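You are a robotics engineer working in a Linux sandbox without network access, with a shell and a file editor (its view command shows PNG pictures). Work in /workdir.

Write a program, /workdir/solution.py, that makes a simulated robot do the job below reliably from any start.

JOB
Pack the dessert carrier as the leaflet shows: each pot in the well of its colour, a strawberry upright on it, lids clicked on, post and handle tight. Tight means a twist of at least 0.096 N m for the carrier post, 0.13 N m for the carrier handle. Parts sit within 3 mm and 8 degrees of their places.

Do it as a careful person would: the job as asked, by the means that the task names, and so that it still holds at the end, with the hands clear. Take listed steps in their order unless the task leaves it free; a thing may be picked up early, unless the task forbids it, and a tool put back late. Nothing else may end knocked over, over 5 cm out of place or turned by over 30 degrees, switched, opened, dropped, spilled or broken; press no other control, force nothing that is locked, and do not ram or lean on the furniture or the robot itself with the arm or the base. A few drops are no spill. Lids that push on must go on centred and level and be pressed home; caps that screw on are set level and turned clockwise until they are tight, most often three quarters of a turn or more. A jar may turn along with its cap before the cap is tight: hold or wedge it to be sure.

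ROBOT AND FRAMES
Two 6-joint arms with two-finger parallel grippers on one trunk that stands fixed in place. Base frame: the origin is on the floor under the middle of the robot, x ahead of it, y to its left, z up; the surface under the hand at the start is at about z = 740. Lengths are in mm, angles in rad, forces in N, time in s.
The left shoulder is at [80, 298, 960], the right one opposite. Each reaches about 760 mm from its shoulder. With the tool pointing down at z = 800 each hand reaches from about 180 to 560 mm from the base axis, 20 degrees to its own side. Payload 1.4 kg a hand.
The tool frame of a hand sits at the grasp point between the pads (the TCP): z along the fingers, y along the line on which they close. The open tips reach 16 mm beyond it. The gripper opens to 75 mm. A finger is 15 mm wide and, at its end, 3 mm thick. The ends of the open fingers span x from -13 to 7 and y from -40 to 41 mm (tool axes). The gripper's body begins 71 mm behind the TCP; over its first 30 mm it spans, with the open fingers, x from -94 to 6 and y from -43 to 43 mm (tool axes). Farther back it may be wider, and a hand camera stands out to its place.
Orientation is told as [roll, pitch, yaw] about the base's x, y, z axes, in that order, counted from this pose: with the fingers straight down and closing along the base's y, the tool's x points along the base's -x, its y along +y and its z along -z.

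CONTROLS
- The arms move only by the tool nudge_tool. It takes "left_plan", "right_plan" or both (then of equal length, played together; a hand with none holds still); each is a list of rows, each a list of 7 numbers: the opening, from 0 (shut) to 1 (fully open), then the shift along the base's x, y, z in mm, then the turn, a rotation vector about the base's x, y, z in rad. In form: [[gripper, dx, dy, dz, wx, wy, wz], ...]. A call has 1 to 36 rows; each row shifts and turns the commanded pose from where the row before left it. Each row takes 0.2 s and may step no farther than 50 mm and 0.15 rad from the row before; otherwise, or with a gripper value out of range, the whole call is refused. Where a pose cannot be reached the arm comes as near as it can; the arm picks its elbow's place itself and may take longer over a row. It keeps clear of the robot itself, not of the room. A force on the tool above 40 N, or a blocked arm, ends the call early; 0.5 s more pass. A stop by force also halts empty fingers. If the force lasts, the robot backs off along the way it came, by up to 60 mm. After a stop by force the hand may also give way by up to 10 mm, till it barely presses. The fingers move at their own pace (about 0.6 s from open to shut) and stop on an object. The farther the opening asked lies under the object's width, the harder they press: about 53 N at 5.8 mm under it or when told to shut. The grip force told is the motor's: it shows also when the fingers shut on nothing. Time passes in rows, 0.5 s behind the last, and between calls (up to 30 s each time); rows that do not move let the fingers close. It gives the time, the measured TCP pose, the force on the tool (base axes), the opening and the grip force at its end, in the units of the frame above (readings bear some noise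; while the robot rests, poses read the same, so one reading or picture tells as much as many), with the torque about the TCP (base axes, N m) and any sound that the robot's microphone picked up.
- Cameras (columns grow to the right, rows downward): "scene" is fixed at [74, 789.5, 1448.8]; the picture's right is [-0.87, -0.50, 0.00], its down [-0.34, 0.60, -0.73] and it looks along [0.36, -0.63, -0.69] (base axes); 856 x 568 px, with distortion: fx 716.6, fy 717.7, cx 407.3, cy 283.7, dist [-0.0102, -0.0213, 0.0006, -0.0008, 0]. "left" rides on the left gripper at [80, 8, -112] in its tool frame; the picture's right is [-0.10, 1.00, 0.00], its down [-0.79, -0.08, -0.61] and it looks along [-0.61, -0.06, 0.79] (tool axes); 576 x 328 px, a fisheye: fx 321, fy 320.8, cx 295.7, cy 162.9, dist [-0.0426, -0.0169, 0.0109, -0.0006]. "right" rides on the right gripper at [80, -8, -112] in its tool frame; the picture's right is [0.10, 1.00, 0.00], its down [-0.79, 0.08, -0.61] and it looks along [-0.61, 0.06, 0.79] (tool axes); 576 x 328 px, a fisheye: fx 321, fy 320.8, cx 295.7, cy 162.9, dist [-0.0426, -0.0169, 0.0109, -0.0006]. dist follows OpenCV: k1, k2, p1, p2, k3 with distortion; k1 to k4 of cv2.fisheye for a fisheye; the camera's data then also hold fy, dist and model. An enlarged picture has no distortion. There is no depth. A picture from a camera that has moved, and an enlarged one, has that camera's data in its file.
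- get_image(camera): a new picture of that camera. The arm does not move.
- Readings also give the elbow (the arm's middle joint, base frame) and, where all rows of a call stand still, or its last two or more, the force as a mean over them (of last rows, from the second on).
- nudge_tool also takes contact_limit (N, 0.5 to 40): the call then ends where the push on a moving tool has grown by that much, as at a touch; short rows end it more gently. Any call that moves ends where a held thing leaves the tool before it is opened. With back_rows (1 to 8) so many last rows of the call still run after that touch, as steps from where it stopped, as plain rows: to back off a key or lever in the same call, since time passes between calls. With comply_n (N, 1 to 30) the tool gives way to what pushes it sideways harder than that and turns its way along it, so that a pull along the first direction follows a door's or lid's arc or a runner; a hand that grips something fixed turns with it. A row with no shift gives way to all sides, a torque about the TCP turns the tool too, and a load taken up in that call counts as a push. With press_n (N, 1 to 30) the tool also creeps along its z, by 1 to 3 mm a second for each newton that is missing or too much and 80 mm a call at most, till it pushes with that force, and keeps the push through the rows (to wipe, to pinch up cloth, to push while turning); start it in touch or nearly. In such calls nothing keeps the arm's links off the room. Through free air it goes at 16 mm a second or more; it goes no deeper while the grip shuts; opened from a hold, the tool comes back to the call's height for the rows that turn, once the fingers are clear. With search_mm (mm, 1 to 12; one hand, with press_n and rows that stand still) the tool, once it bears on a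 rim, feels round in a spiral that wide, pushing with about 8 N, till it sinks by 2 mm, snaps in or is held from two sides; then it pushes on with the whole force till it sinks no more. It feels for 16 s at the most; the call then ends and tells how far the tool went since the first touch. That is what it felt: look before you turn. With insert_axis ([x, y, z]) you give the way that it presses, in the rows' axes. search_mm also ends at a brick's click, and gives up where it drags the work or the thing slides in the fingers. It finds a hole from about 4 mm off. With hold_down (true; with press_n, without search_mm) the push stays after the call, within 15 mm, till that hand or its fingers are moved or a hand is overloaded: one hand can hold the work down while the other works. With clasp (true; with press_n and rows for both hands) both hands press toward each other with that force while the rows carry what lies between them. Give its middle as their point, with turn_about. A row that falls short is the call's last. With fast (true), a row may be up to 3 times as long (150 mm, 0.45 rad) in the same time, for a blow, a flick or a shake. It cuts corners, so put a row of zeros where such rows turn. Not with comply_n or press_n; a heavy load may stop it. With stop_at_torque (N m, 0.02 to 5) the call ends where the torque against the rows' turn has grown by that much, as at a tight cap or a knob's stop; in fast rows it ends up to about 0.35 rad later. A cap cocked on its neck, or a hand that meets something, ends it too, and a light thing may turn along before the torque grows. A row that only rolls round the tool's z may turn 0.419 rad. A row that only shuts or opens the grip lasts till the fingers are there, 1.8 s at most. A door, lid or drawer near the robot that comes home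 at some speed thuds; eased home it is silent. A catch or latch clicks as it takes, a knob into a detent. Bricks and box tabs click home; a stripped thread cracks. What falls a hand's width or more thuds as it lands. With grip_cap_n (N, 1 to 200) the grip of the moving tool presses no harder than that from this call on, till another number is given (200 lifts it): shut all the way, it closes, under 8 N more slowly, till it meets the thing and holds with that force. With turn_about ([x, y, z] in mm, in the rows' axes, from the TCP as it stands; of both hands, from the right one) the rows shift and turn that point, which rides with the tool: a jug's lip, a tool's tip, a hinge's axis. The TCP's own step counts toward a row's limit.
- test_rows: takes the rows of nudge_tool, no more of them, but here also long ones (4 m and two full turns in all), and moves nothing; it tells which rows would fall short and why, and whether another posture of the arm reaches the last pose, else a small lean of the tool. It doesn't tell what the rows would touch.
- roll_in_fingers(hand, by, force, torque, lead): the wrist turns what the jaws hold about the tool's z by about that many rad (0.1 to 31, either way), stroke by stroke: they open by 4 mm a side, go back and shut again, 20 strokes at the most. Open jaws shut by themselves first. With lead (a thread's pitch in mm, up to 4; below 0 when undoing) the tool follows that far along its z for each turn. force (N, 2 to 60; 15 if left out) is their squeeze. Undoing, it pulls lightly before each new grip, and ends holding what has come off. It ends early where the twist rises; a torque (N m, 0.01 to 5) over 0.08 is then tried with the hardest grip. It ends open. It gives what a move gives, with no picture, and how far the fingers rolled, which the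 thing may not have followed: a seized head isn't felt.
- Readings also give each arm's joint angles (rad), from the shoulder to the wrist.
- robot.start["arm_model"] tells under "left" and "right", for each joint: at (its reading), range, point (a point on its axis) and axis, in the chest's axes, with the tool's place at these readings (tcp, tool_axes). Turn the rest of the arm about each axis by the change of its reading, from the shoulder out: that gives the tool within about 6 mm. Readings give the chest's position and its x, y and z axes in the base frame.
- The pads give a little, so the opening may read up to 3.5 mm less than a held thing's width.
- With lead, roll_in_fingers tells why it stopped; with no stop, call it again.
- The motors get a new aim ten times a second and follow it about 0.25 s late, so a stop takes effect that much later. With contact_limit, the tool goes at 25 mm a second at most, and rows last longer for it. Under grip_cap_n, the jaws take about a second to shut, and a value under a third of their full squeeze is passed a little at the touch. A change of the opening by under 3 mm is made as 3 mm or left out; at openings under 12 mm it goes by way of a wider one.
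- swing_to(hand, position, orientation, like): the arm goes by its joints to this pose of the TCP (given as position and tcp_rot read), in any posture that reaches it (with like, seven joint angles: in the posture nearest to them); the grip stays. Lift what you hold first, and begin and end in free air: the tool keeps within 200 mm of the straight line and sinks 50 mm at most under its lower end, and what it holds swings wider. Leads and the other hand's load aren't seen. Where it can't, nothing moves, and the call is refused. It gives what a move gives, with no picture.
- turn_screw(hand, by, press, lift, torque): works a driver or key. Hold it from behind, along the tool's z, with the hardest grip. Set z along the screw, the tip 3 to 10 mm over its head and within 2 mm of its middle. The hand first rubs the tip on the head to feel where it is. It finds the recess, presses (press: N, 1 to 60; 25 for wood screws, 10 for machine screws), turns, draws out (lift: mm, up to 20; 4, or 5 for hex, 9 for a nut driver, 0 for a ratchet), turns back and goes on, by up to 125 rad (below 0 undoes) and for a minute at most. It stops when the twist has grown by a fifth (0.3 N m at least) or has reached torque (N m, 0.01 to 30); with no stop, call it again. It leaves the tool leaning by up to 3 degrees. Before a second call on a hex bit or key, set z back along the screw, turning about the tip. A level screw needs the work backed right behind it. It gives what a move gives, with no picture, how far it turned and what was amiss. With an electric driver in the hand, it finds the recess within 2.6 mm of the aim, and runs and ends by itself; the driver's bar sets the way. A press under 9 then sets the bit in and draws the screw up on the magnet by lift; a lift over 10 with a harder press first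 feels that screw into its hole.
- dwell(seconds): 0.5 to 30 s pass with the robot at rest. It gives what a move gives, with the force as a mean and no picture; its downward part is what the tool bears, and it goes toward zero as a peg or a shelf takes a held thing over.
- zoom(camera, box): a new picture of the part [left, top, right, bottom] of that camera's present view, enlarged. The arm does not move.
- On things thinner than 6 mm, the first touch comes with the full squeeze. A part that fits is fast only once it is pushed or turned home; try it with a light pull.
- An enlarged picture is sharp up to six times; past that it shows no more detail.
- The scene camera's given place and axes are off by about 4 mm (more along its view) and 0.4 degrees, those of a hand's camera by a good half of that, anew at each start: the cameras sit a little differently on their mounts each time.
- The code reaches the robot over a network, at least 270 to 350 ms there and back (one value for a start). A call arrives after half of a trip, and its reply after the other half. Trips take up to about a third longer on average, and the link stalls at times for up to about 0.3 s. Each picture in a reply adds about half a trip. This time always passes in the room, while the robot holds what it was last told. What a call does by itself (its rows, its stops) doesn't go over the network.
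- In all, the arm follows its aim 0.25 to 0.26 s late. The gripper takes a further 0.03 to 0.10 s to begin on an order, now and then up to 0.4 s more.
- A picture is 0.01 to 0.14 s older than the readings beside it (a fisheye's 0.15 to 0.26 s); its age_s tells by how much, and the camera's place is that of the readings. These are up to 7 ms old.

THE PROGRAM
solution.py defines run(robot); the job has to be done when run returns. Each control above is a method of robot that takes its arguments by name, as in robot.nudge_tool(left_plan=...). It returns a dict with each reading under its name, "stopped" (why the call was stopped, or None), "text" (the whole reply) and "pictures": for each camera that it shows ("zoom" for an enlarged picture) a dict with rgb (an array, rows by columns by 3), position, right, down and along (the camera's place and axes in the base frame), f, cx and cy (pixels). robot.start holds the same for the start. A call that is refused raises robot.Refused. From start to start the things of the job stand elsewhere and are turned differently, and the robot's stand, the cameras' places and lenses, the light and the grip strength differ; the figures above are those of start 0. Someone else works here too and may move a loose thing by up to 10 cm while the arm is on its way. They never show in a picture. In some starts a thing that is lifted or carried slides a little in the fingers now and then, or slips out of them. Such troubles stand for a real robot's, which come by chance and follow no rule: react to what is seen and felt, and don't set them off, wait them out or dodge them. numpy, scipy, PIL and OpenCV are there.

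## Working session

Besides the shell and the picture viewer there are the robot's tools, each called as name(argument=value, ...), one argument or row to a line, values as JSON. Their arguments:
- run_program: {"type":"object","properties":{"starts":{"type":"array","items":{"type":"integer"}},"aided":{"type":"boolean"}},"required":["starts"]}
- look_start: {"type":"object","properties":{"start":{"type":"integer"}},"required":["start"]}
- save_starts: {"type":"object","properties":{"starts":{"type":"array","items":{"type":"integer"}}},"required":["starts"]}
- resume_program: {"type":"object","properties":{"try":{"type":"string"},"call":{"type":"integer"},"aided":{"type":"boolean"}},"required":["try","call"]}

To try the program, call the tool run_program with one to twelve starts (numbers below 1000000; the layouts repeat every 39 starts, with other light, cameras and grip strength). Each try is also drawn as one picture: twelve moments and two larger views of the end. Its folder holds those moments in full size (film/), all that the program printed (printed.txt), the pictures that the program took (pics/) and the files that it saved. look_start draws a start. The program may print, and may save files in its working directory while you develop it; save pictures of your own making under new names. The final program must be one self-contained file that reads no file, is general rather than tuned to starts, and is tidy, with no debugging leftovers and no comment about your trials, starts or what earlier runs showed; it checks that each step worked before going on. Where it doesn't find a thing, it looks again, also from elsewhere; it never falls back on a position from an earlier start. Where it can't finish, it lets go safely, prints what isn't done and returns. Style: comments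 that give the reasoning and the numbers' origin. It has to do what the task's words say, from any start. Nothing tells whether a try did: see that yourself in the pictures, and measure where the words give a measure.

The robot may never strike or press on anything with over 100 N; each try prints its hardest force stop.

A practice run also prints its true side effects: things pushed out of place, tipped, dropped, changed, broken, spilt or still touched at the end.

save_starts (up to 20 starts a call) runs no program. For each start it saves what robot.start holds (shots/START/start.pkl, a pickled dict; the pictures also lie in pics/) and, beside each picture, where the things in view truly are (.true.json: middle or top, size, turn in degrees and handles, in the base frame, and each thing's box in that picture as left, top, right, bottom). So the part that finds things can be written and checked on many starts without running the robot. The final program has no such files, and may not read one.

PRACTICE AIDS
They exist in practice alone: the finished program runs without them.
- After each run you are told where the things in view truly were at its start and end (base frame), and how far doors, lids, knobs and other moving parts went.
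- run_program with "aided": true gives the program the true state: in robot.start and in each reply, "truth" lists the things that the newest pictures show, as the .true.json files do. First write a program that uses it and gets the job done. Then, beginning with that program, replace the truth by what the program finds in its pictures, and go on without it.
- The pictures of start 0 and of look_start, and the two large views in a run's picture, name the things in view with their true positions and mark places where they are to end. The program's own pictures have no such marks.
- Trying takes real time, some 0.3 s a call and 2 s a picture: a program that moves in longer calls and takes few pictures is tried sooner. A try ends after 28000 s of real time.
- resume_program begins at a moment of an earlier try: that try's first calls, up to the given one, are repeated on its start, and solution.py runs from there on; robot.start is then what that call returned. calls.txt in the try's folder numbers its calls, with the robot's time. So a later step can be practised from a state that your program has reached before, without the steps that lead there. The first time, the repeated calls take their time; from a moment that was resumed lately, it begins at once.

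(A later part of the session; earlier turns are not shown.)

```bash
cd /workdir && cat src/g_job.py src/h_run.py
```

```text
# ------------------------------------------------------------------- the job

class Fitting(NamedTuple):
    """How a part goes on, in mm: its seat's height in the base's frame, and heights above that seat."""
    seat: float
    clear: float   # to pass over what it goes onto
    entry: float   # where it meets the rim of its hole
    within: float  # how exactly it has to be aimed there
    slack: float = 3.0  # how far from its seat it may be seen afterwards


FITTINGS = {POST: Fitting(PLATE_TOP, 12, 12, 0.7), PACK: Fitting(PLATE_TOP, 121, POST_SHOULDER, 1.0),
            **dict.fromkeys(POTS.values(), Fitting(PLATE_TOP, 12.3, 9.4, 1.5)),
            BERRY: Fitting(PLATE_TOP + FLUFF_TOP, 8.5, 0, 0.9, 2.2), LID: Fitting(PLATE_TOP + 51, 31, 9, 0.8),
            DISC: Fitting(106.3, 29, 29, 0.7, 7), HANDLE: Fitting(124.3, 12, 12, 0.7)}
# N m: half as much again as the job asks, since the joints' friction blurs the reading.
TWIST = {POST: 0.17, HANDLE: 0.2}
# rad a row. A stop comes a row late: on the smooth post the pads slip, but the handle has to be turned slowly.
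TURN_STEP = {POST: 0.088, HANDLE: 0.035}
LEAST_TURN = 6 * np.pi  # both threads run for four turns: what sticks much sooner is cocked, not tight
BASE_WEIGHT = 7.5  # N


def strokes(costs):
    """From the costs of the poses at YAWS: the cost and the angle of the best clockwise stroke from each."""
    worst = np.maximum.accumulate([np.roll(costs, k, axis=-1) for k in range(19)])[1:]
    scores = np.moveaxis(worst, 0, -1) + 0.3 * np.arange(17, -1, -1)
    return scores.min(-1), YAWS[scores.argmin(-1) + 1]


class Packer(Hands):
    """The steps of the leaflet."""

    def sweeping(self, shift):
        """The ground that the base sweeps on a shift."""
        centre, *plan = column(self.base.solids()[0])
        return [(centre + share * shift, *plan) for share in np.linspace(0, 1, 8)]

    def base_site(self):
        """The shift that brings the base within easy reach of both arms, and the things that lie in its way."""
        plate, light = column(self.base.solids()[0]), self.light_things()
        taken = ~self.table_top() & (norm(GRID - plate[0]) < 420) & (beside(GRID, plate) > 14)
        for thing in light:
            taken &= norm(GRID - thing.frame[:2, 3]) > thing.kind.radius + 16
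        points = np.vstack([[thing.frame[:2, 3] for thing in light] or np.zeros((0, 2)), GRID[taken]])
        needed = np.r_[[thing.kind.radius + 12 for thing in light], np.full(taken.sum(), 6)]
        needed = np.minimum(needed, beside(points, plate) - 2)  # what is close already may stay so
        best = np.inf, None
        for shift in sorted(around(240)[::3, ::3].reshape(-1, 2), key=norm):
            reach = np.array([norm(plate[0] + shift - arm.root[:2]) for arm in self.arms])
            # Beyond 470 mm an arm can't give the handle half a turn; each thing moved is some risk.
            cost = ((np.maximum(reach - 450, 0) / 60) ** 2).sum() + 20 * (reach.min() > 470) + 1.5 * shift.any() + norm(shift) / 200
            if cost < best[0]:
                met = np.min([beside(points, one) for one in self.sweeping(shift)], 0) < needed
                if not met[len(light):].any() and cost + 1.5 * met.sum() < best[0]:
                    best = cost + 1.5 * met.sum(), (shift, list(itertools.compress(light, met)))
        say("site", round(best[0], 1), plate[0], best[1][0], [t.kind.name for t in best[1][1]])  # DEV
        return best[1]

    def draw_base_near(self):
        """If the base stands too far off, clear its way and carry it by its stud, just off the table."""
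        self.empty_hands()
        shapes = grasps(GRIPS[BASE], YAWS)
        for _ in range(4):
            shift, in_way = self.base_site()
            if not shift.any():
                return
            goal = shifted(self.base.frame, [*shift, 0])
            for thing in in_way:
                self.put_down(self.fetch(thing.kind, chosen=thing), avoid=self.sweeping(shift))
            costs = np.array([self.rate_pick(arm, self.base, self.base.frame @ shapes)
                              + self.rate(arm, goal @ shapes, OPEN / 2, self.columns([self.base]), lambda t: [backed(t, 60)])
                              for arm in self.arms])
            arm, shape = self.choose(costs + LEAN_COSTS[:, None], shapes, self.base)
            if self.take(arm, self.base, shape):
                self.note_lifted(self.base)
                start, end = arm.tool(), shifted(arm.tool(), [*shift, 0])
                stations = [start, raised(start, 10), raised(end, 10), end]
                path = np.vstack([arm.q, arm.q, *(arm.line(*leg) for leg in itertools.pairwise(stations))])
                path = np.vstack([path, path[-1], path[-1]])
                borne = np.minimum(np.arange(len(path)), np.arange(len(path))[::-1]).clip(0, 3) / 3
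                bear = [arm.push(q, -BASE_WEIGHT * share, self.base.hold[:3, 3]) for q, share in zip(path, borne)]
                done = arm.follow(path, False, bear)
                say("carried", done, gap(arm.tool(), end) * DEG, arm.force, arm.width)  # DEV
                self.let_go(arm, 70)
                self.move_base(upright(*self.base.frame[:2, 3], yaw=yaw_of(self.base.frame)))
                self.sight_base(arm.look())
                if norm(gap(self.base.frame, goal)[:2]) < 15:
                    return
        raise Trouble("the carrier base could not be brought within reach")

    def rate_seat(self, arm, kind, seat, tools):
        """The cost of putting a part on its seat from each of some poses, and of its first turn if it has a thread."""
        costs = self.rate_put(arm, kind, self.base.frame @ seat, tools, FITTINGS[kind].clear)
        return strokes(costs)[0] if kind in TWIST else costs

    def uses(self, kind, seat):
        tools = self.base.frame @ seat @ grasps(GRIPS[kind], YAWS)
        blind = (kind is PACK) * (LEANS > 0.6)  # from over the post, a camera that leans more looks past the base
        slant = (kind is BERRY) * 4 * LEANS.clip(0)  # no hole guides a berry, and the steeper the view the truer the aim
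        return np.array([self.rate_seat(arm, kind, seat, tools).min(1) + BLOCKED * blind + slant for arm in self.arms])

    def best_turn(self, arm, kind, seat, tools):
        """Which of the poses at YAWS is best for putting a part on its seat."""
        # Most of the base is in view when the camera looks inward over the well.
        costs = self.rate_seat(arm, kind, seat, tools) - 0.01 * (tools[:, :3, 0] @ self.base.frame[:3, :3] @ (seat[:3, 3] * [1, 1, 0]))
        say("put", round(costs.min(), 1), costs.argmin())  # DEV
        if costs.min() > BLOCKED - 1:
            raise Trouble(f"the place of the {kind.name} is out of reach")
        return costs.argmin()

    def sight_under(self, view, thing):
        """The base's pose for the work with a part; the disc hides it, so there the sighting before has to do."""
        return self.base.latest if thing.kind is DISC else self.sight_base(view, thing)

    def present(self, arm, seat):
        """Bring the held part over its seat and measure both; gives the pose to put it in."""
        thing, target = arm.held, self.base.frame @ seat
        tools = self.put_poses(thing, target)
        k = self.best_turn(arm, thing.kind, seat, tools)
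        hover = raised(tools[k], FITTINGS[thing.kind].clear + 16)
        self.travel(arm, hover if thing.kind is DISC else self.overlooking(arm, hover, target))
        self.check_hold(arm)
        view = arm.look()
        self.sight_held(view)
        target = self.sight_under(view, thing) @ seat @ upright(0, 0, 0, YAWS[k])
        hover = raised(target @ inv(thing.hold), FITTINGS[thing.kind].clear + 14)
        if norm(gap(hover, arm.tool())[:2]) > 4:
            self.move(arm, hover, 25)
        return target

    def rehearse(self, kind, seat, uses):
        """Sight the base with an empty hand from where the part will be put on; that arm alone is then fit for it."""
        part = self.search(kind)[0]
        picks = [self.rate_pick(arm, part, part.frame @ grasps(GRIPS[kind], YAWS)).min(1).clip(0, 4) for arm in self.arms]
        k, lean = np.unravel_index((uses + picks + LEAN_COSTS).argmin(), uses.shape)
        arm, tools = self.arms[k], self.base.frame @ seat @ grasps(GRIPS[kind], YAWS)[lean]
        self.use(arm)
        arm.opening = OPEN
        hover = raised(tools[self.best_turn(arm, kind, seat, tools)], FITTINGS[kind].clear + 16)
        self.travel(arm, self.overlooking(arm, hover, self.base.frame))
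        self.sight_base(arm.look())
        uses[1 - k] = BLOCKED

    def overlooking(self, arm, tool, target):
        """The pose drawn back toward its camera's side until the camera sees the base under the target."""
        foot, back = np.r_[target[:2, 3], TABLE + PLATE_TOP], tool[:3, 0] * [1, 1, 0]
        for _ in range(10):
            _, down, along = apply(inv(tool @ arm.mount), foot)
            further = shifted(tool, 10 * back / norm(back))
            if down / along > -0.33 or not self.roomy(arm, further, 12):
                break
            tool = further
        return tool

    def release(self, arm, seat):
        """Let go of a part at its seat, and see that it has come to rest there."""
        thing = self.let_go(arm, 60)
        thing.seat = seat @ upright(0, 0, 0, yaw_of(thing.frame) - yaw_of(self.base.frame))
        thing.frame = self.base.frame @ thing.seat
        self.packed.append(thing)
        if thing.kind in TWIST:
            return
        view = arm.look()
        base = self.sight_under(view, thing)
        thing.frame = base @ thing.seat
        fit = self.sight(view, thing, (3, 0.4 if thing.kind is BERRY else 2, 0.01, 0))  # a berry can't hang on a rim
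        if fit.support < 0.55:
            fit = best_fit([fit, self.sight(view, thing, (8, 5, 0.1, 0), reaches=(24, 12, 6, 3, 2))])
        miss = gap(inv(base) @ fit.frame, thing.seat)
        say("CHECK", thing.kind.name, round(fit.support, 2), fit.count, miss * DEG)  # DEV
        keep("check " + thing.kind.name, view, fit.frame, fit.seen)  # DEV
        if fit.support < 0.35:
            self.packed.remove(thing)
            raise Trouble(f"the {thing.kind.name} has not stayed in its place")
        if norm(miss[:2]) > FITTINGS[thing.kind].slack or miss[2] > 4.5 or norm(miss[3:5]) > 0.1:
            thing.seat = nudged(thing.seat, miss)
            self.move_base(self.base.frame)
            raise Trouble(f"the {thing.kind.name} is not well in its place")

    def put_in(self, kind, at=(0, 0)):
        """Put a part on its seat: the one in hand or askew there from a try before, or else one from the table."""
        fitting = FITTINGS[kind]
        seat = pose((*at[:2], fitting.seat))
        arm = self.empty_hands(but=kind)
        if arm is None:
            askew = next((one for one in self.packed if one.kind is kind and norm((one.seat - seat)[:2, 3]) < 30), None)
            uses = self.uses(kind, seat)
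            if kind is DISC and not askew:
                self.rehearse(kind, seat, uses)
            arm = self.fetch(kind, uses, askew)
        target = self.present(arm, seat)
        arm.snapped = False
        self.lower(arm, target, fitting.entry, fitting.within)
        if kind is BERRY:
            self.centre_by_touch(arm, target)
        elif kind is LID:
            self.click(arm, target)
        elif kind in TWIST:
            self.start_thread(arm, target)
        elif self.height_over(arm, target) > 3:
            raise Trouble(f"the {kind.name} does not go all the way down")
        self.release(arm, seat)

    def centre_by_touch(self, arm, target):
        """A picture tells poorly how far along the line of sight a berry is; the height at which it touches down does."""
        for _ in range(2):
            # Pressed lightly on the fluff it reads 0.8 mm low, and the arm's give hides a quarter of any error.
            error = (self.height_over(arm, target) + 0.8) / 0.75
            if abs(error) < 1.5:
                return
            ray = arm.held.hold[:3, 3] - arm.mount[:3, 3]
            arm.held.hold = shifted(arm.held.hold, -ray * np.clip(error, -4, 4) / (arm.tool()[2, :3] @ ray))
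            self.lower(arm, target, within=FITTINGS[BERRY].within)

    def click(self, arm, target):
        """Press a lid home, which takes about 12 N. On its pot it no longer bends, so it can be gripped firmly."""
        point = arm.held.hold[:3, 3]
        arm.grip(0, 25)
        for force in (6, 9, 12, 15, 18, 22):
            if not arm.snapped and self.height_over(arm, target) > -6:
                q = arm.dipped(point, apply(arm.tool(), point)[2] - 1)
                arm.follow([q, q], False, arm.push(q, force, point))
                say("press", force, gap(arm.tool() @ arm.held.hold, target) * DEG, arm.force, arm.width, arm.snapped)  # DEV
        if not arm.snapped:
            raise Trouble("the lid does not click on")

    def turn(self, arm, target, push):
        """Turn the held part clockwise as far as the arm goes; gives the angle at which it came tight, if it did."""
        thing = arm.held
        now = arm.tool() @ thing.hold
        target = pose((*target[:2, 3], now[2, 3] - 0.3), target[:3, :3]) @ upright(0, 0, 0, yaw_of(now) - yaw_of(target))
        angle = strokes(self.rate(arm, self.put_poses(thing, target), GRIPS[thing.kind].width + 9, self.columns([thing]),
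                                  lambda t: [backed(t, 25), backed(t, 60)]))[1][0]
        path = arm.solve(self.put_poses(thing, target, -np.linspace(0, angle, int(angle / TURN_STEP[thing.kind]) + 2)[1:]))
        done = arm.follow(path, False, [arm.push(q, push, thing.hold[:3, 3]) for q in path], stop_at_torque=TWIST[thing.kind])
        say("turn", round(np.degrees(angle)), done, gap(arm.tool() @ thing.hold, target) * DEG, arm.force, arm.torque, arm.width, arm.reply[arm.name + "_torque"], (arm.command - arm.q) * 1e3)  # DEV
        turned = abs(gap(arm.tool() @ thing.hold, target)[5])
        thing.turned += turned
        return np.inf if done else turned

    def start_thread(self, arm, target):
        arm.held.turned = 0.0
        self.turn(arm, target, 4)
        before = self.height_over(arm, target)
        point = arm.held.hold[:3, 3]
        arm.follow([arm.dipped(point, target[2, 3] + before + 7)] * 2, False)
        say("pull", round(before, 1), round(self.height_over(arm, target), 1), arm.force)  # DEV
        if self.height_over(arm, target) > before + 4.5:
            raise Trouble(f"the {arm.held.kind.name} has not caught its thread")

    def tighten(self, kind):
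        """Turn a part on, stroke by stroke, until it has come tight and a fresh stroke finds it so at once."""
        self.empty_hands()
        thing = next(one for one in self.packed if one.kind is kind)
        shapes, angles = grasps(GRIPS[kind], YAWS), [np.inf]
        for _ in range(24):
            costs = np.array([strokes(self.rate_pick(arm, thing, thing.frame @ shapes))[0] for arm in self.arms])
            arm, shape = self.choose(costs + LEAN_COSTS[:, None] + BLOCKED * ~np.isin(YAWS, GRIPS[kind].yaws), shapes, thing)
            if self.take(arm, thing, shape):
                angles.append(self.turn(arm, thing.frame, 3))
                self.let_go(arm, 40)
                thing.seat = pose(thing.seat[:3, 3]) @ upright(0, 0, 0, yaw_of(thing.frame) - yaw_of(self.base.frame))
                self.move_base(self.base.frame)
                if angles[-2] < np.inf and angles[-1] < 0.45 and thing.turned > LEAST_TURN:
                    return
        raise Trouble(f"the {kind.name} does not come tight")

    def stand_handle(self):
        """The handle lies on its side. One hand holds it up by its bar's end, and the other takes it from the top."""
        giver = self.fetch(LAID_HANDLE)
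        taker = self.arms[giver is self.arms[0]]
        self.sight_held(giver.look())
        hold = giver.held.hold @ HANDLE_LYING
        # The taker's fingers widen away from its camera, so the camera goes to the giver's end of the bar.
        shape = grasp(GRIPS[HANDLE], np.pi * (inv(hold)[0, 3] > 0), 0.0)
        meeting = self.meeting({giver: inv(hold), taker: shape})
        self.travel(giver, meeting @ inv(hold))
        self.check_hold(giver)
        handle = Thing(HANDLE, giver.tool() @ hold, 0)
        taker.opening = GRIPS[HANDLE].opening
        self.travel(taker, backed(handle.frame @ shape, 140))
        self.move(taker, backed(handle.frame @ shape, LOOK_BACK), 25)
        fingers = placed(hand_screens(giver.width), giver.tool())
        view = taker.look()
        fit = locate(view, HANDLE, handle.frame, (4, 4, 0.02, 0.02), (14, 8, 4, 2), fingers)
        say("offer", round(fit.support, 2), fit.count, fit.x * DEG)  # DEV
        keep("offer", view, fit.frame, fit.seen)  # DEV
        handle.frame = fit.frame
        if not self.reach_for(taker, handle, shape, (2, 2, 0.01, 0.02), fingers):
            raise Trouble("the handle could not be passed from hand to hand")
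        self.kinds = KINDS + [HANDLE]
        self.let_go(giver, 110)
        self.park(giver)
        uses = self.uses(HANDLE, pose(UP * FITTINGS[HANDLE].seat))
        say("uses", uses)  # DEV
        if uses[self.arms.index(taker), LEANS == 0] > uses.min() + 2:
            self.put_down(taker, self.arms[uses.min(1).argmin()])

    def put_handle_on(self):
        if self.wanted(HANDLE) and self.search(HANDLE, LAID_HANDLE)[0].kind is LAID_HANDLE:
            self.stand_handle()
        self.put_in(HANDLE)

    def meeting(self, shapes):
        """A pose in the air that both arms can hold, each from its own side."""
        axes = np.array([rot(yaw * UP) @ rot([roll, 0, 0]) @ rot([0, pitch, 0]) for yaw in YAWS[::2]
                         for roll in np.arange(-1.2, 1.3, 0.3) for pitch in (-0.5, -0.25, 0, 0.25, 0.5)])
        frames = np.array([pose((x, y, z), one) for x in (300, 360, 420) for y in (-80, 0, 80) for z in (950, 1000) for one in axes])
        room, apart = np.inf, 0
        for arm, shape in shapes.items():
            for back in (0, 140):
                room = np.minimum(room, arm.room(arm.solve(backed(frames @ shape, back))))
            apart = apart - arm.side * (frames @ shape @ pose(-TCP_FROM_WRIST))[:, 1, 3]
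        score = 2.5 * np.minimum(room, 0.3) + np.minimum(apart - 200, 0) / 300 + 0.1 * frames[:, 2, 2]
        for k in np.argsort(-score)[:200]:
            if room[k] > 0 and all(self.roomy(arm, frames[k] @ shape, 29) for arm, shape in shapes.items()):
                say("meeting", frames[k], room[k], apart[k])  # DEV
                return frames[k]
        raise Trouble("the hands can't meet")

    def steps(self):
        """The leaflet's steps in their order, each with what it is to bring about."""
        def in_well(kind, colour):
            return lambda: self.put_in(kind, self.well(colour))

        return [("find the parts", self.survey),
                ("bring the base within reach", self.draw_base_near),
                ("put the post on", lambda: self.put_in(POST)),
                ("tighten the post", lambda: self.tighten(POST)),
                ("put the cool pack over the post", lambda: self.put_in(PACK)),
                *((f"put the {colour} pot in its well", in_well(POTS[colour], colour)) for colour in FLAVOURS),
                *((f"put a strawberry on the {colour} pot", in_well(BERRY, colour)) for colour in FLAVOURS),
                *((f"click a lid onto the {colour} pot", in_well(LID, colour)) for colour in FLAVOURS),
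                ("put the keeper disc on", lambda: self.put_in(DISC)),
                ("put the handle on", self.put_handle_on),
                ("tighten the handle", lambda: self.tighten(HANDLE)),
                ("draw the hands back", lambda: self.park(*self.arms))]

    def withdraw(self, keep_hold):
        """Get the hands clear after a step has failed; a part in hand is kept, or set down on the table."""
        for arm in self.arms:
            if arm.held and arm.width < GRIPS[arm.held.kind].width - 7:
                arm.held = None
            if arm.held and arm.held in (self.base, *self.packed):
                self.let_go(arm)
            if arm.tool()[2, 3] < 950:
                self.move(arm, arm.above(arm.tool(), 960), 14)
        for arm in self.arms:
            if arm.held and (not keep_hold or arm.held.kind in (DISC, LAID_HANDLE)):  # the disc would hide the base
                self.put_down(arm)

    def attempt(self, step):
        """Do a step; gives the last trouble if it fails.

        A part in hand gets a second try at once; all other tries begin with a fresh look at everything.
        """
        trouble = None
        for tried in range(TRIES):
            try:
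                if tried:
                    self.withdraw(keep_hold=tried % 2)
                if tried > any(arm.held for arm in self.arms) and self.base:
                    self.resurvey()
                step()
                return None
            except (Trouble, self.robot.Refused) as error:
                trouble = error
                say("TROUBLE", error)  # DEV
                print("T", len(LOG.L), error)  # DEV
        return trouble


TRIES = 5


def run(robot):
    packer = Packer(robot)
    steps = packer.steps()
    steps = dev_steps(packer, steps)  # DEV
    for index, (_, step) in enumerate(steps):
        trouble = packer.attempt(step)
        checkpoint(packer, _)  # DEV
        if trouble:
            try:
                packer.withdraw(keep_hold=False)
                packer.park(*packer.arms)
            except (Trouble, robot.Refused) as error:
                print(f"The hands could not be drawn back: {error}.")
            print(f"Stopped because {trouble}. Not done: {'; '.join(name for name, _ in steps[index:])}.")
            return
    print("The carrier is packed.")
```

```bash
cd /workdir && cat modes.py && cat mk.sh && cat log_tail.py && cat dev.py && cat t_fall2.py && df -h /workdir | tail -1 && ls
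```

```text
import dv,sys
M=eval(sys.argv[1]); T=int(sys.argv[2]) if len(sys.argv)>2 else 2; R=sys.argv[3] if len(sys.argv)>3 else ''
open('/workdir/ex12.py','w').write(f'''

TRIES={T}; RESUME='/workdir/runs/{R}'
MODES={[(dv.start(s)['right_position']+dv.start(s)['left_position'],m) for s,m in M.items()]!r}
def dev_steps(W,S):
    p=np.r_[W.robot.start.get('right_position',[0]*3),W.robot.start.get('left_position',[0]*3)]; mode=next((m for q,m in MODES if norm(p-q)<8),'all')
    if hasattr(W,'dev_last'): S=S[[n for n,_ in S].index(W.dev_last)+1:]; mode=MODES[0][1] if MODES else 'all'
    if mode=='tip':
        def tip():
            t=min(W.loose(BERRY),key=lambda t:norm(t.frame[:2,3]-(299,314))); a=W.arms[0]; W.use(a); a.opening=39
            for yaw in YAWS[::4]:
                for lean in (0.26,-0.3):
                    g=W.hovering(a,t.frame@grasp(GRIPS[BERRY],yaw,lean))
                    if W.roomy(a,g,15): W.travel(a,g); keep('tip',a.look(),t.frame)
        return [S[0],('tip',tip)]
    if mode[:4]=='drop':
        rng=np.random.default_rng(int(abs(p).sum()*10)); P=list(POTS.values()); rng.shuffle(P); D=[]
        def drop(kind,onbase):
            a=W.fetch(kind); t=a.held; g=raised(a.tool(),40)
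            if onbase: g=g.copy(); g[:3,3]=W.base.frame[:3,3]+[*rng.uniform(-60,60,2),g[2,3]-TABLE+25]; g=W.put_poses(t,upright(*g[:2,3],TABLE+100)); g=g[a.room(a.solve(g)).argmax()]
            g=nudged(g,np.r_[0,0,0,rng.uniform(.25,.5)*heading(rng.uniform(0,7))])
            if a.room(a.solve(g))<0: g=raised(a.tool(),40)
            W.travel(a,g); a.held=None; a.opening=OPEN; to=(W.base.frame[:3,3]-g[:3,3])*[1,1,0]; to=to/norm(to)*50
            a.glide(a.line(a.tool(),shifted(a.tool(),to+UP*10))) or a.grip(OPEN); D.append(kind); W.move(a,a.above(a.tool(),960),30)
        def views():
            W.robot.dwell(seconds=10); T={{}}
            for a in W.arms:
                for pl in LOOKOUTS:
                    keep('again',*W.scan(a,[pl]))
                    for t in LOG.L[-1][2].get('truth') or []: T[(t['name'],tuple(t['centre']))]=t
            W.dev_truth=list(T.values())
        def close():
            for t in W.dev_truth:
                if t.get('tilt',0)>5 and 'handle' not in t['name']:
                    c=np.array(t['centre']); a=min(W.arms,key=lambda a:norm(a.root[:2]-c[:2])); W.use(a); say('FALLEN',t['name'],t['centre'],t['tilt'],t['yaw'])
                    for turn in(-1.2,0,1.2):
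                        g=W.eyeing(a,c,turn,1010,0.3)
                        if g is not None: W.travel(a,g); keep('close '+t['name'],a.look(),t)
        kinds=[POST,PACK,P[0],P[1],BERRY,BERRY,LID,LID]; on=rng.permutation(8)<2
        if mode=='drop1': on[:]=0; on[0]=1
        def safe(f,*a):
            def g():
                try: f(*a)
                except Trouble as e: say('TROUBLE',e); [setattr(a,'held',None) for a in W.arms]
            return g
        return [S[0],*[(f'drop {{k}}',safe(drop,K,o)) for k,(K,o) in enumerate(zip(kinds,on))],('views',safe(views)),('close',safe(close))]
    pick={{'lid':lambda n:'find' in n or 'yellow' in n or 'brown' in n,'handle':lambda n:not any(w in n for w in('pot','pack')),'base':lambda n:any(w in n for w in('find','base','post')),'all':lambda n:True,'fruit':lambda n:'find' in n or 'pot' in n,'find':lambda n:'find' in n}}[mode]
    return [s for s in S if pick(s[0]) or 'back' in s[0]]
''')
#!/bin/sh
cat src/*.py "$@" log_tail.py > solution.py && python3 -m py_compile solution.py && wc -l solution.py


import pickle as _pk, time as _tm, traceback as _tb
np.set_printoptions(linewidth=200,suppress=True,precision=2)
class _Log:
    def __init__(s,r): s._r=r; s.start=r.start; s.Refused=r.Refused; s.L=[('start',{},r.start)]; s.f=open('dev.txt','w'); s.k=open('keep.pkl','wb')
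    def __getattr__(s,n):
        f=getattr(s._r,n)
        def g(**k):
            r=f(**k); s.L.append((n,k,{a:b for a,b in r.items() if a not in('pictures','text')}))
            if r.get('stopped'): s.say('STOPPED',n,r['stopped'])
            if r.get('heard'): s.say('SOUND',r['heard'])
            if 'short by' in r.get('text',''): s.say('SHORT',r['text'][r['text'].index('short by')-90:][:120])
            return r
        return g
    def say(s,*a): print(len(s.L)-1,*a,file=s.f,flush=True)
DEG=np.array([1,1,1,57.3,57.3,57.3])
def keep(tag,v,*more): _pk.dump((f'{len(LOG.L)-1} '+tag,v.arm.name,v.picture,v.q,v.opening,v.arm.mount.copy(),v.arm.errors.copy(),v.arm.table,*more),LOG.k)
_run=run
def run(robot):
    global say,KEEP,LOG
    L=LOG=_Log(robot); say=L.say; KEEP=[]; t=_tm.time()
    if RESUME.endswith('.pkl'):
        def init(s,r):
            s.__dict__.update(restore(RESUME).__dict__)
            for a in s.arms: a.snapped=False; a.aimed=getattr(a,'aimed',a.forward(a.command))
        Packer.__init__=init
    try: _run(L)
    except Exception: say(_tb.format_exc()); print(_tb.format_exc()[-700:])
    finally:
        _pk.dump(L.L,open('log.pkl','wb')); L.k.close(); print('real',round(_tm.time()-t),'cpu',round(_tm.process_time()),'calls',len(L.L),'MB',__import__('resource').getrusage(0).ru_maxrss//1024)

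import copyreg as _cr, os as _os
class _P(_pk.Pickler):
    def persistent_id(s,o):
        if o is LOG: return ('robot',)
        if isinstance(o,Kind): return ('kind',_KINDS.index(o))
        if isinstance(o,type) and o.__name__ in globals() and globals()[o.__name__] is o and o.__module__==Kind.__module__: return ('cls',o.__name__)
        if isinstance(o,View): return ('none',)
class _U(_pk.Unpickler):
    def persistent_load(s,p): return {'robot':lambda:LOG,'kind':lambda:_KINDS[p[1]],'cls':lambda:globals()[p[1]],'none':lambda:None}[p[0]]()
_KINDS=[BASE,POST,PACK,*POTS.values(),BERRY,LID,DISC,LAID_HANDLE,HANDLE]+[k for k in list(globals().values()) if isinstance(k,Kind)]
def checkpoint(W,tag):
    say('CKPT',tag,LOG.L[-1][2].get('t')); W.dev_last=tag
    with open(f'ck_{len(LOG.L)-1}.pkl','wb') as f: _P(f).dump(W)
def restore(path): return _U(open(path,'rb')).load()
import glob,pickle,time,json,os,sys
exec(''.join(open(f).read() for f in sorted(glob.glob('/workdir/src/*.py'))))
np.set_printoptions(linewidth=200,suppress=True,precision=2)
COL=dict(table=(170,140,110),white=(255,255,255),black=(0,0,0),grey=(110,110,110),yellow=(0,255,255),pink=(200,150,255),purple=(200,0,160),brown=(20,60,120),red=(0,0,255),blue=(255,60,0),wood=(90,170,210),green=(80,200,80),floor=(0,120,255))
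def classimg(v): return sum(v.classes[k][...,None]*np.array(c) /255 for k,c in COL.items()).astype(np.uint8)
def big(v,z=2): return cv2.resize(v.picture['rgb'][...,::-1].copy(),None,fx=z,fy=z,interpolation=cv2.INTER_CUBIC)
def dots(im,uv,z,col,r=12):
    for a in uv:
        if np.isfinite(a).all() and abs(a).max()<5000: cv2.circle(im,tuple(int(t) for t in((a+.5)*z-.5)*16),r,col,-1,cv2.LINE_AA,4)
def draw(f,z=2,k=0,im=None):
    v,fr=f.place(f.x)[k][:2]; im=big(v,z) if im is None else im
    for i,P,uv,n,c in f.seen:
        if i==k: dots(im,uv,z,(0,0,255),14); dots(im,v.pixels(apply(fr,P)),z,(0,255,0))
    return im
def sheet(ims,cols,path='/workdir/v/a.png'):
    h=max(i.shape[0] for i in ims); w=max(i.shape[1] for i in ims); ims=[np.pad(i,((0,h-i.shape[0]),(0,w-i.shape[1]),(0,0))) for i in ims]
    ims+=[ims[0]*0]*(-len(ims)%cols); cv2.imwrite(path,np.vstack([np.hstack(ims[i:i+cols]) for i in range(0,len(ims),cols)]))
class Still:
    class Refused(Exception): pass
    def __init__(s,st): s.start=st
    def get_image(s,camera): return s.start
def start(s): return pickle.load(open(f'/workdir/shots/{s}/start.pkl','rb'))
DEG=np.array([1,1,1,57.3,57.3,57.3])
def unp(p):
    f=open(p,'rb'); K=[]
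    while True:
        try: K.append(pickle.load(f))
        except Exception: return K[0] if K and isinstance(K[0],list) else K
def load(run,final=True):
    K=unp(f'/workdir/runs/{run}/keep.pkl'); st=pickle.load(open(f'/workdir/runs/{run}/log.pkl','rb'))[0][2]
    tr=[k for k in K if k[0]=='truth']; arms={h:Arm(Still(st),h) for h in('left','right')}; V=[]
    for k in K:
        if k[0]=='truth': continue
        tag,h,p,q,w,M,e,tab=k[:8]; a=arms[h]; a.mount=M; a.errors=tr[0][3][h=='right'] if tr else e
        v=View(p,a.tool(q)@M); v.arm,v.q,v.opening,v.tag,v.tab,v.more=a,q,w,tag,tab,k[8:]; a.mask(v); V.append(v)
    return V,(tr[0] if tr else None)
def crop(v,P,r=70,z=3,im=None):
    u=v.project(np.array(P)).astype(int); im=big(v,z) if im is None else im; im=np.pad(im,((r*z*2,)*2,(r*z*2,)*2,(0,0))); u=u.clip(0,[575,327])
    return im[(u[1]+r)*z:(u[1]+3*r)*z,(u[0]+r)*z:(u[0]+3*r)*z]
def tagxy(v): return eval(v.tag[v.tag.index('['):])

def history(run,name):
    L=pickle.load(open(f'/workdir/runs/{run}/log.pkl','rb')); a=Arm(Still(L[0][2]),name); C=a.forward(a.q); H=[]
    for i,(n,k,r) in enumerate(L):
        if n=='swing_to' and k['hand']==name: C=pose(k['position'],Rotation.from_euler('xyz',k['orientation']).as_matrix()@DOWN_AXES)
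        if n=='nudge_tool' and name+'_plan' in k:
            rows=[]
            for row in k[name+'_plan']: C=nudged(C,np.array(row[1:])); rows.append(a.backward(C))
            a.read(r); H.append((i,np.array(rows),a.q.copy(),a.width,a.force,a.torque))
    return a,H
def world(run,n):
    g=dict(globals()); L=pickle.load(open(f'/workdir/runs/{run}/log.pkl','rb'))
    KK=[BASE,POST,PACK,*POTS.values(),BERRY,LID,DISC,LAID_HANDLE,HANDLE]+[k for k in list(globals().values()) if isinstance(k,Kind)]
    class U(pickle.Unpickler):
        def persistent_load(s,p): return {'robot':lambda:Still(L[0][2]),'kind':lambda:KK[p[1]],'cls':lambda:globals()[p[1]],'none':lambda:None}[p[0]]()
    return U(open(f'/workdir/runs/{run}/ck_{n}.pkl','rb')).load()
def say(*a): pass
def keep(*a): pass
def show(W): print([(t.kind.name[:4],*map(int,t.frame[:3,3]),t.trust) for t in W.sighted])
exec(open('dev.py').read())
ims=[]; pat=sys.argv[1]
for s in (44,46,47,48,49,69,62):
    V,_=load(f'025_start{s}')
    for v in V:
        if ' close ' in v.tag and any(p in v.tag for p in pat.split('|')):
            t=v.more[0]; c=crop(v,t['centre'],int(sys.argv[2]),2).copy()
            if len(sys.argv)>4: v.classify(v.tab); c=np.vstack([c,crop(v,t['centre'],int(sys.argv[2]),2,cv2.resize(classimg(v),None,fx=2,fy=2))])
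            cv2.putText(c,f"{s} {v.tag[:3]} {t['tilt']}",(3,15),0,.5,(0,0,255),1); ims.append(c)
print(len(ims)); sheet(ims,int(sys.argv[3]))
/dev/vda        252G  8.7G   73G  11% /
__pycache__
an1.py
an2.py
berryC.npy
col1.py
dev.py
dv.py
ed.py
ex1.py
ex10.py
ex11.py
ex12.py
ex2.py
ex3.py
ex4.py
ex5.py
ex6.py
ex7.py
ex8.py
ex9.py
fit0.py
kin.py
layouts.py
lg.sh
log_tail.py
m1.py
m2.py
m3.py
mk.sh
modes.py
p1.py
p2.py
p3.py
p4.py
pics
plot.py
runs
shots
solution.py
src
src_bak14
src_bak15
src_bak16
src_bak17
start0
t1.py
t2.py
t_b3.py
t_bb.py
t_bc.py
t_bd.py
t_be.py
t_board.py
t_bp.py
t_bp2.py
t_cal.py
t_cls.py
t_cmp.py
t_det.py
t_drift.py
t_drift2.py
t_drift3.py
t_fall.py
t_fall2.py
t_far.py
t_fing.py
t_fing2.py
t_fing3.py
t_fing4.py
t_fit.py
t_h.py
t_h2.py
t_h3.py
t_h4.py
t_hand.py
t_held.py
t_hv.py
t_hv2.py
t_k.py
t_keys.py
t_l2.py
t_lay.py
t_lid.py
t_lid2.py
t_meet.py
t_mr.py
t_n.py
t_near.py
t_p3.py
t_pl.py
t_pl2.py
t_play.py
t_play2.py
t_po.py
t_post.py
t_post2.py
t_prof.py
t_self.py
t_shape.py
t_site.py
t_sl.py
t_sl2.py
t_slip.py
t_stiff.py
t_stop.py
t_survey.py
t_top.py
t_v.py
t_x.py
tools_sheet.py
v
```

```bash
cd /workdir && python3 modes.py "{}" 3 && ./mk.sh ex12.py && python3 -m pyflakes solution.py 2>&1 | head; cat dv.py | head -30
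```

```text
2238 solution.py
python3.13: No module named pyflakes
import json,pickle,numpy as np,cv2
def truth(s):
    T={}
    for c in ('scene','left','right'):
        for t in json.load(open(f'shots/{s}/pics/000_{c}.true.json'))['things']:
            T[(t['name'],tuple(t['centre']))]=t
    return list(T.values())
def start(s): return pickle.load(open(f'shots/{s}/start.pkl','rb'))
def proj(p,X):
    X=np.asarray(X,float)-np.array(p['position'])
    x,y,z=X@np.array(p['right']),X@np.array(p['down']),X@np.array(p['along'])
    m=p.get('model'); d=p.get('dist')
    if m=='fisheye':
        r=np.hypot(x,y); th=np.arctan2(r,z); t2=th*th
        k=th*(1+t2*(d[0]+t2*(d[1]+t2*(d[2]+t2*d[3]))))/np.maximum(r,1e-9); u,v=x*k,y*k
    else:
        u,v=x/z,y/z
        if m:
            r2=u*u+v*v; k=1+r2*(d[0]+r2*(d[1]+r2*d[4]))
            u,v=u*k+2*d[2]*u*v+d[3]*(r2+2*u*u),v*k+d[2]*(r2+2*v*v)+2*d[3]*u*v
    return np.stack([p['cx']+p['f']*u,p['cy']+p.get('fy',p['f'])*v],-1)
def top(p,z=740,x0=100,x1=950,y0=-800,y1=800,res=2.5):
    xs=np.arange(x1,x0,-res); ys=np.arange(y1,y0,-res)
    G=np.stack(list(np.meshgrid(xs,ys,indexing='ij'))+[np.full((len(xs),len(ys)),z)],-1)
    uv=proj(p,G).astype(np.float32)
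    return cv2.remap(p['rgb'][...,::-1].copy(),uv[...,0],uv[...,1],cv2.INTER_LINEAR)
```

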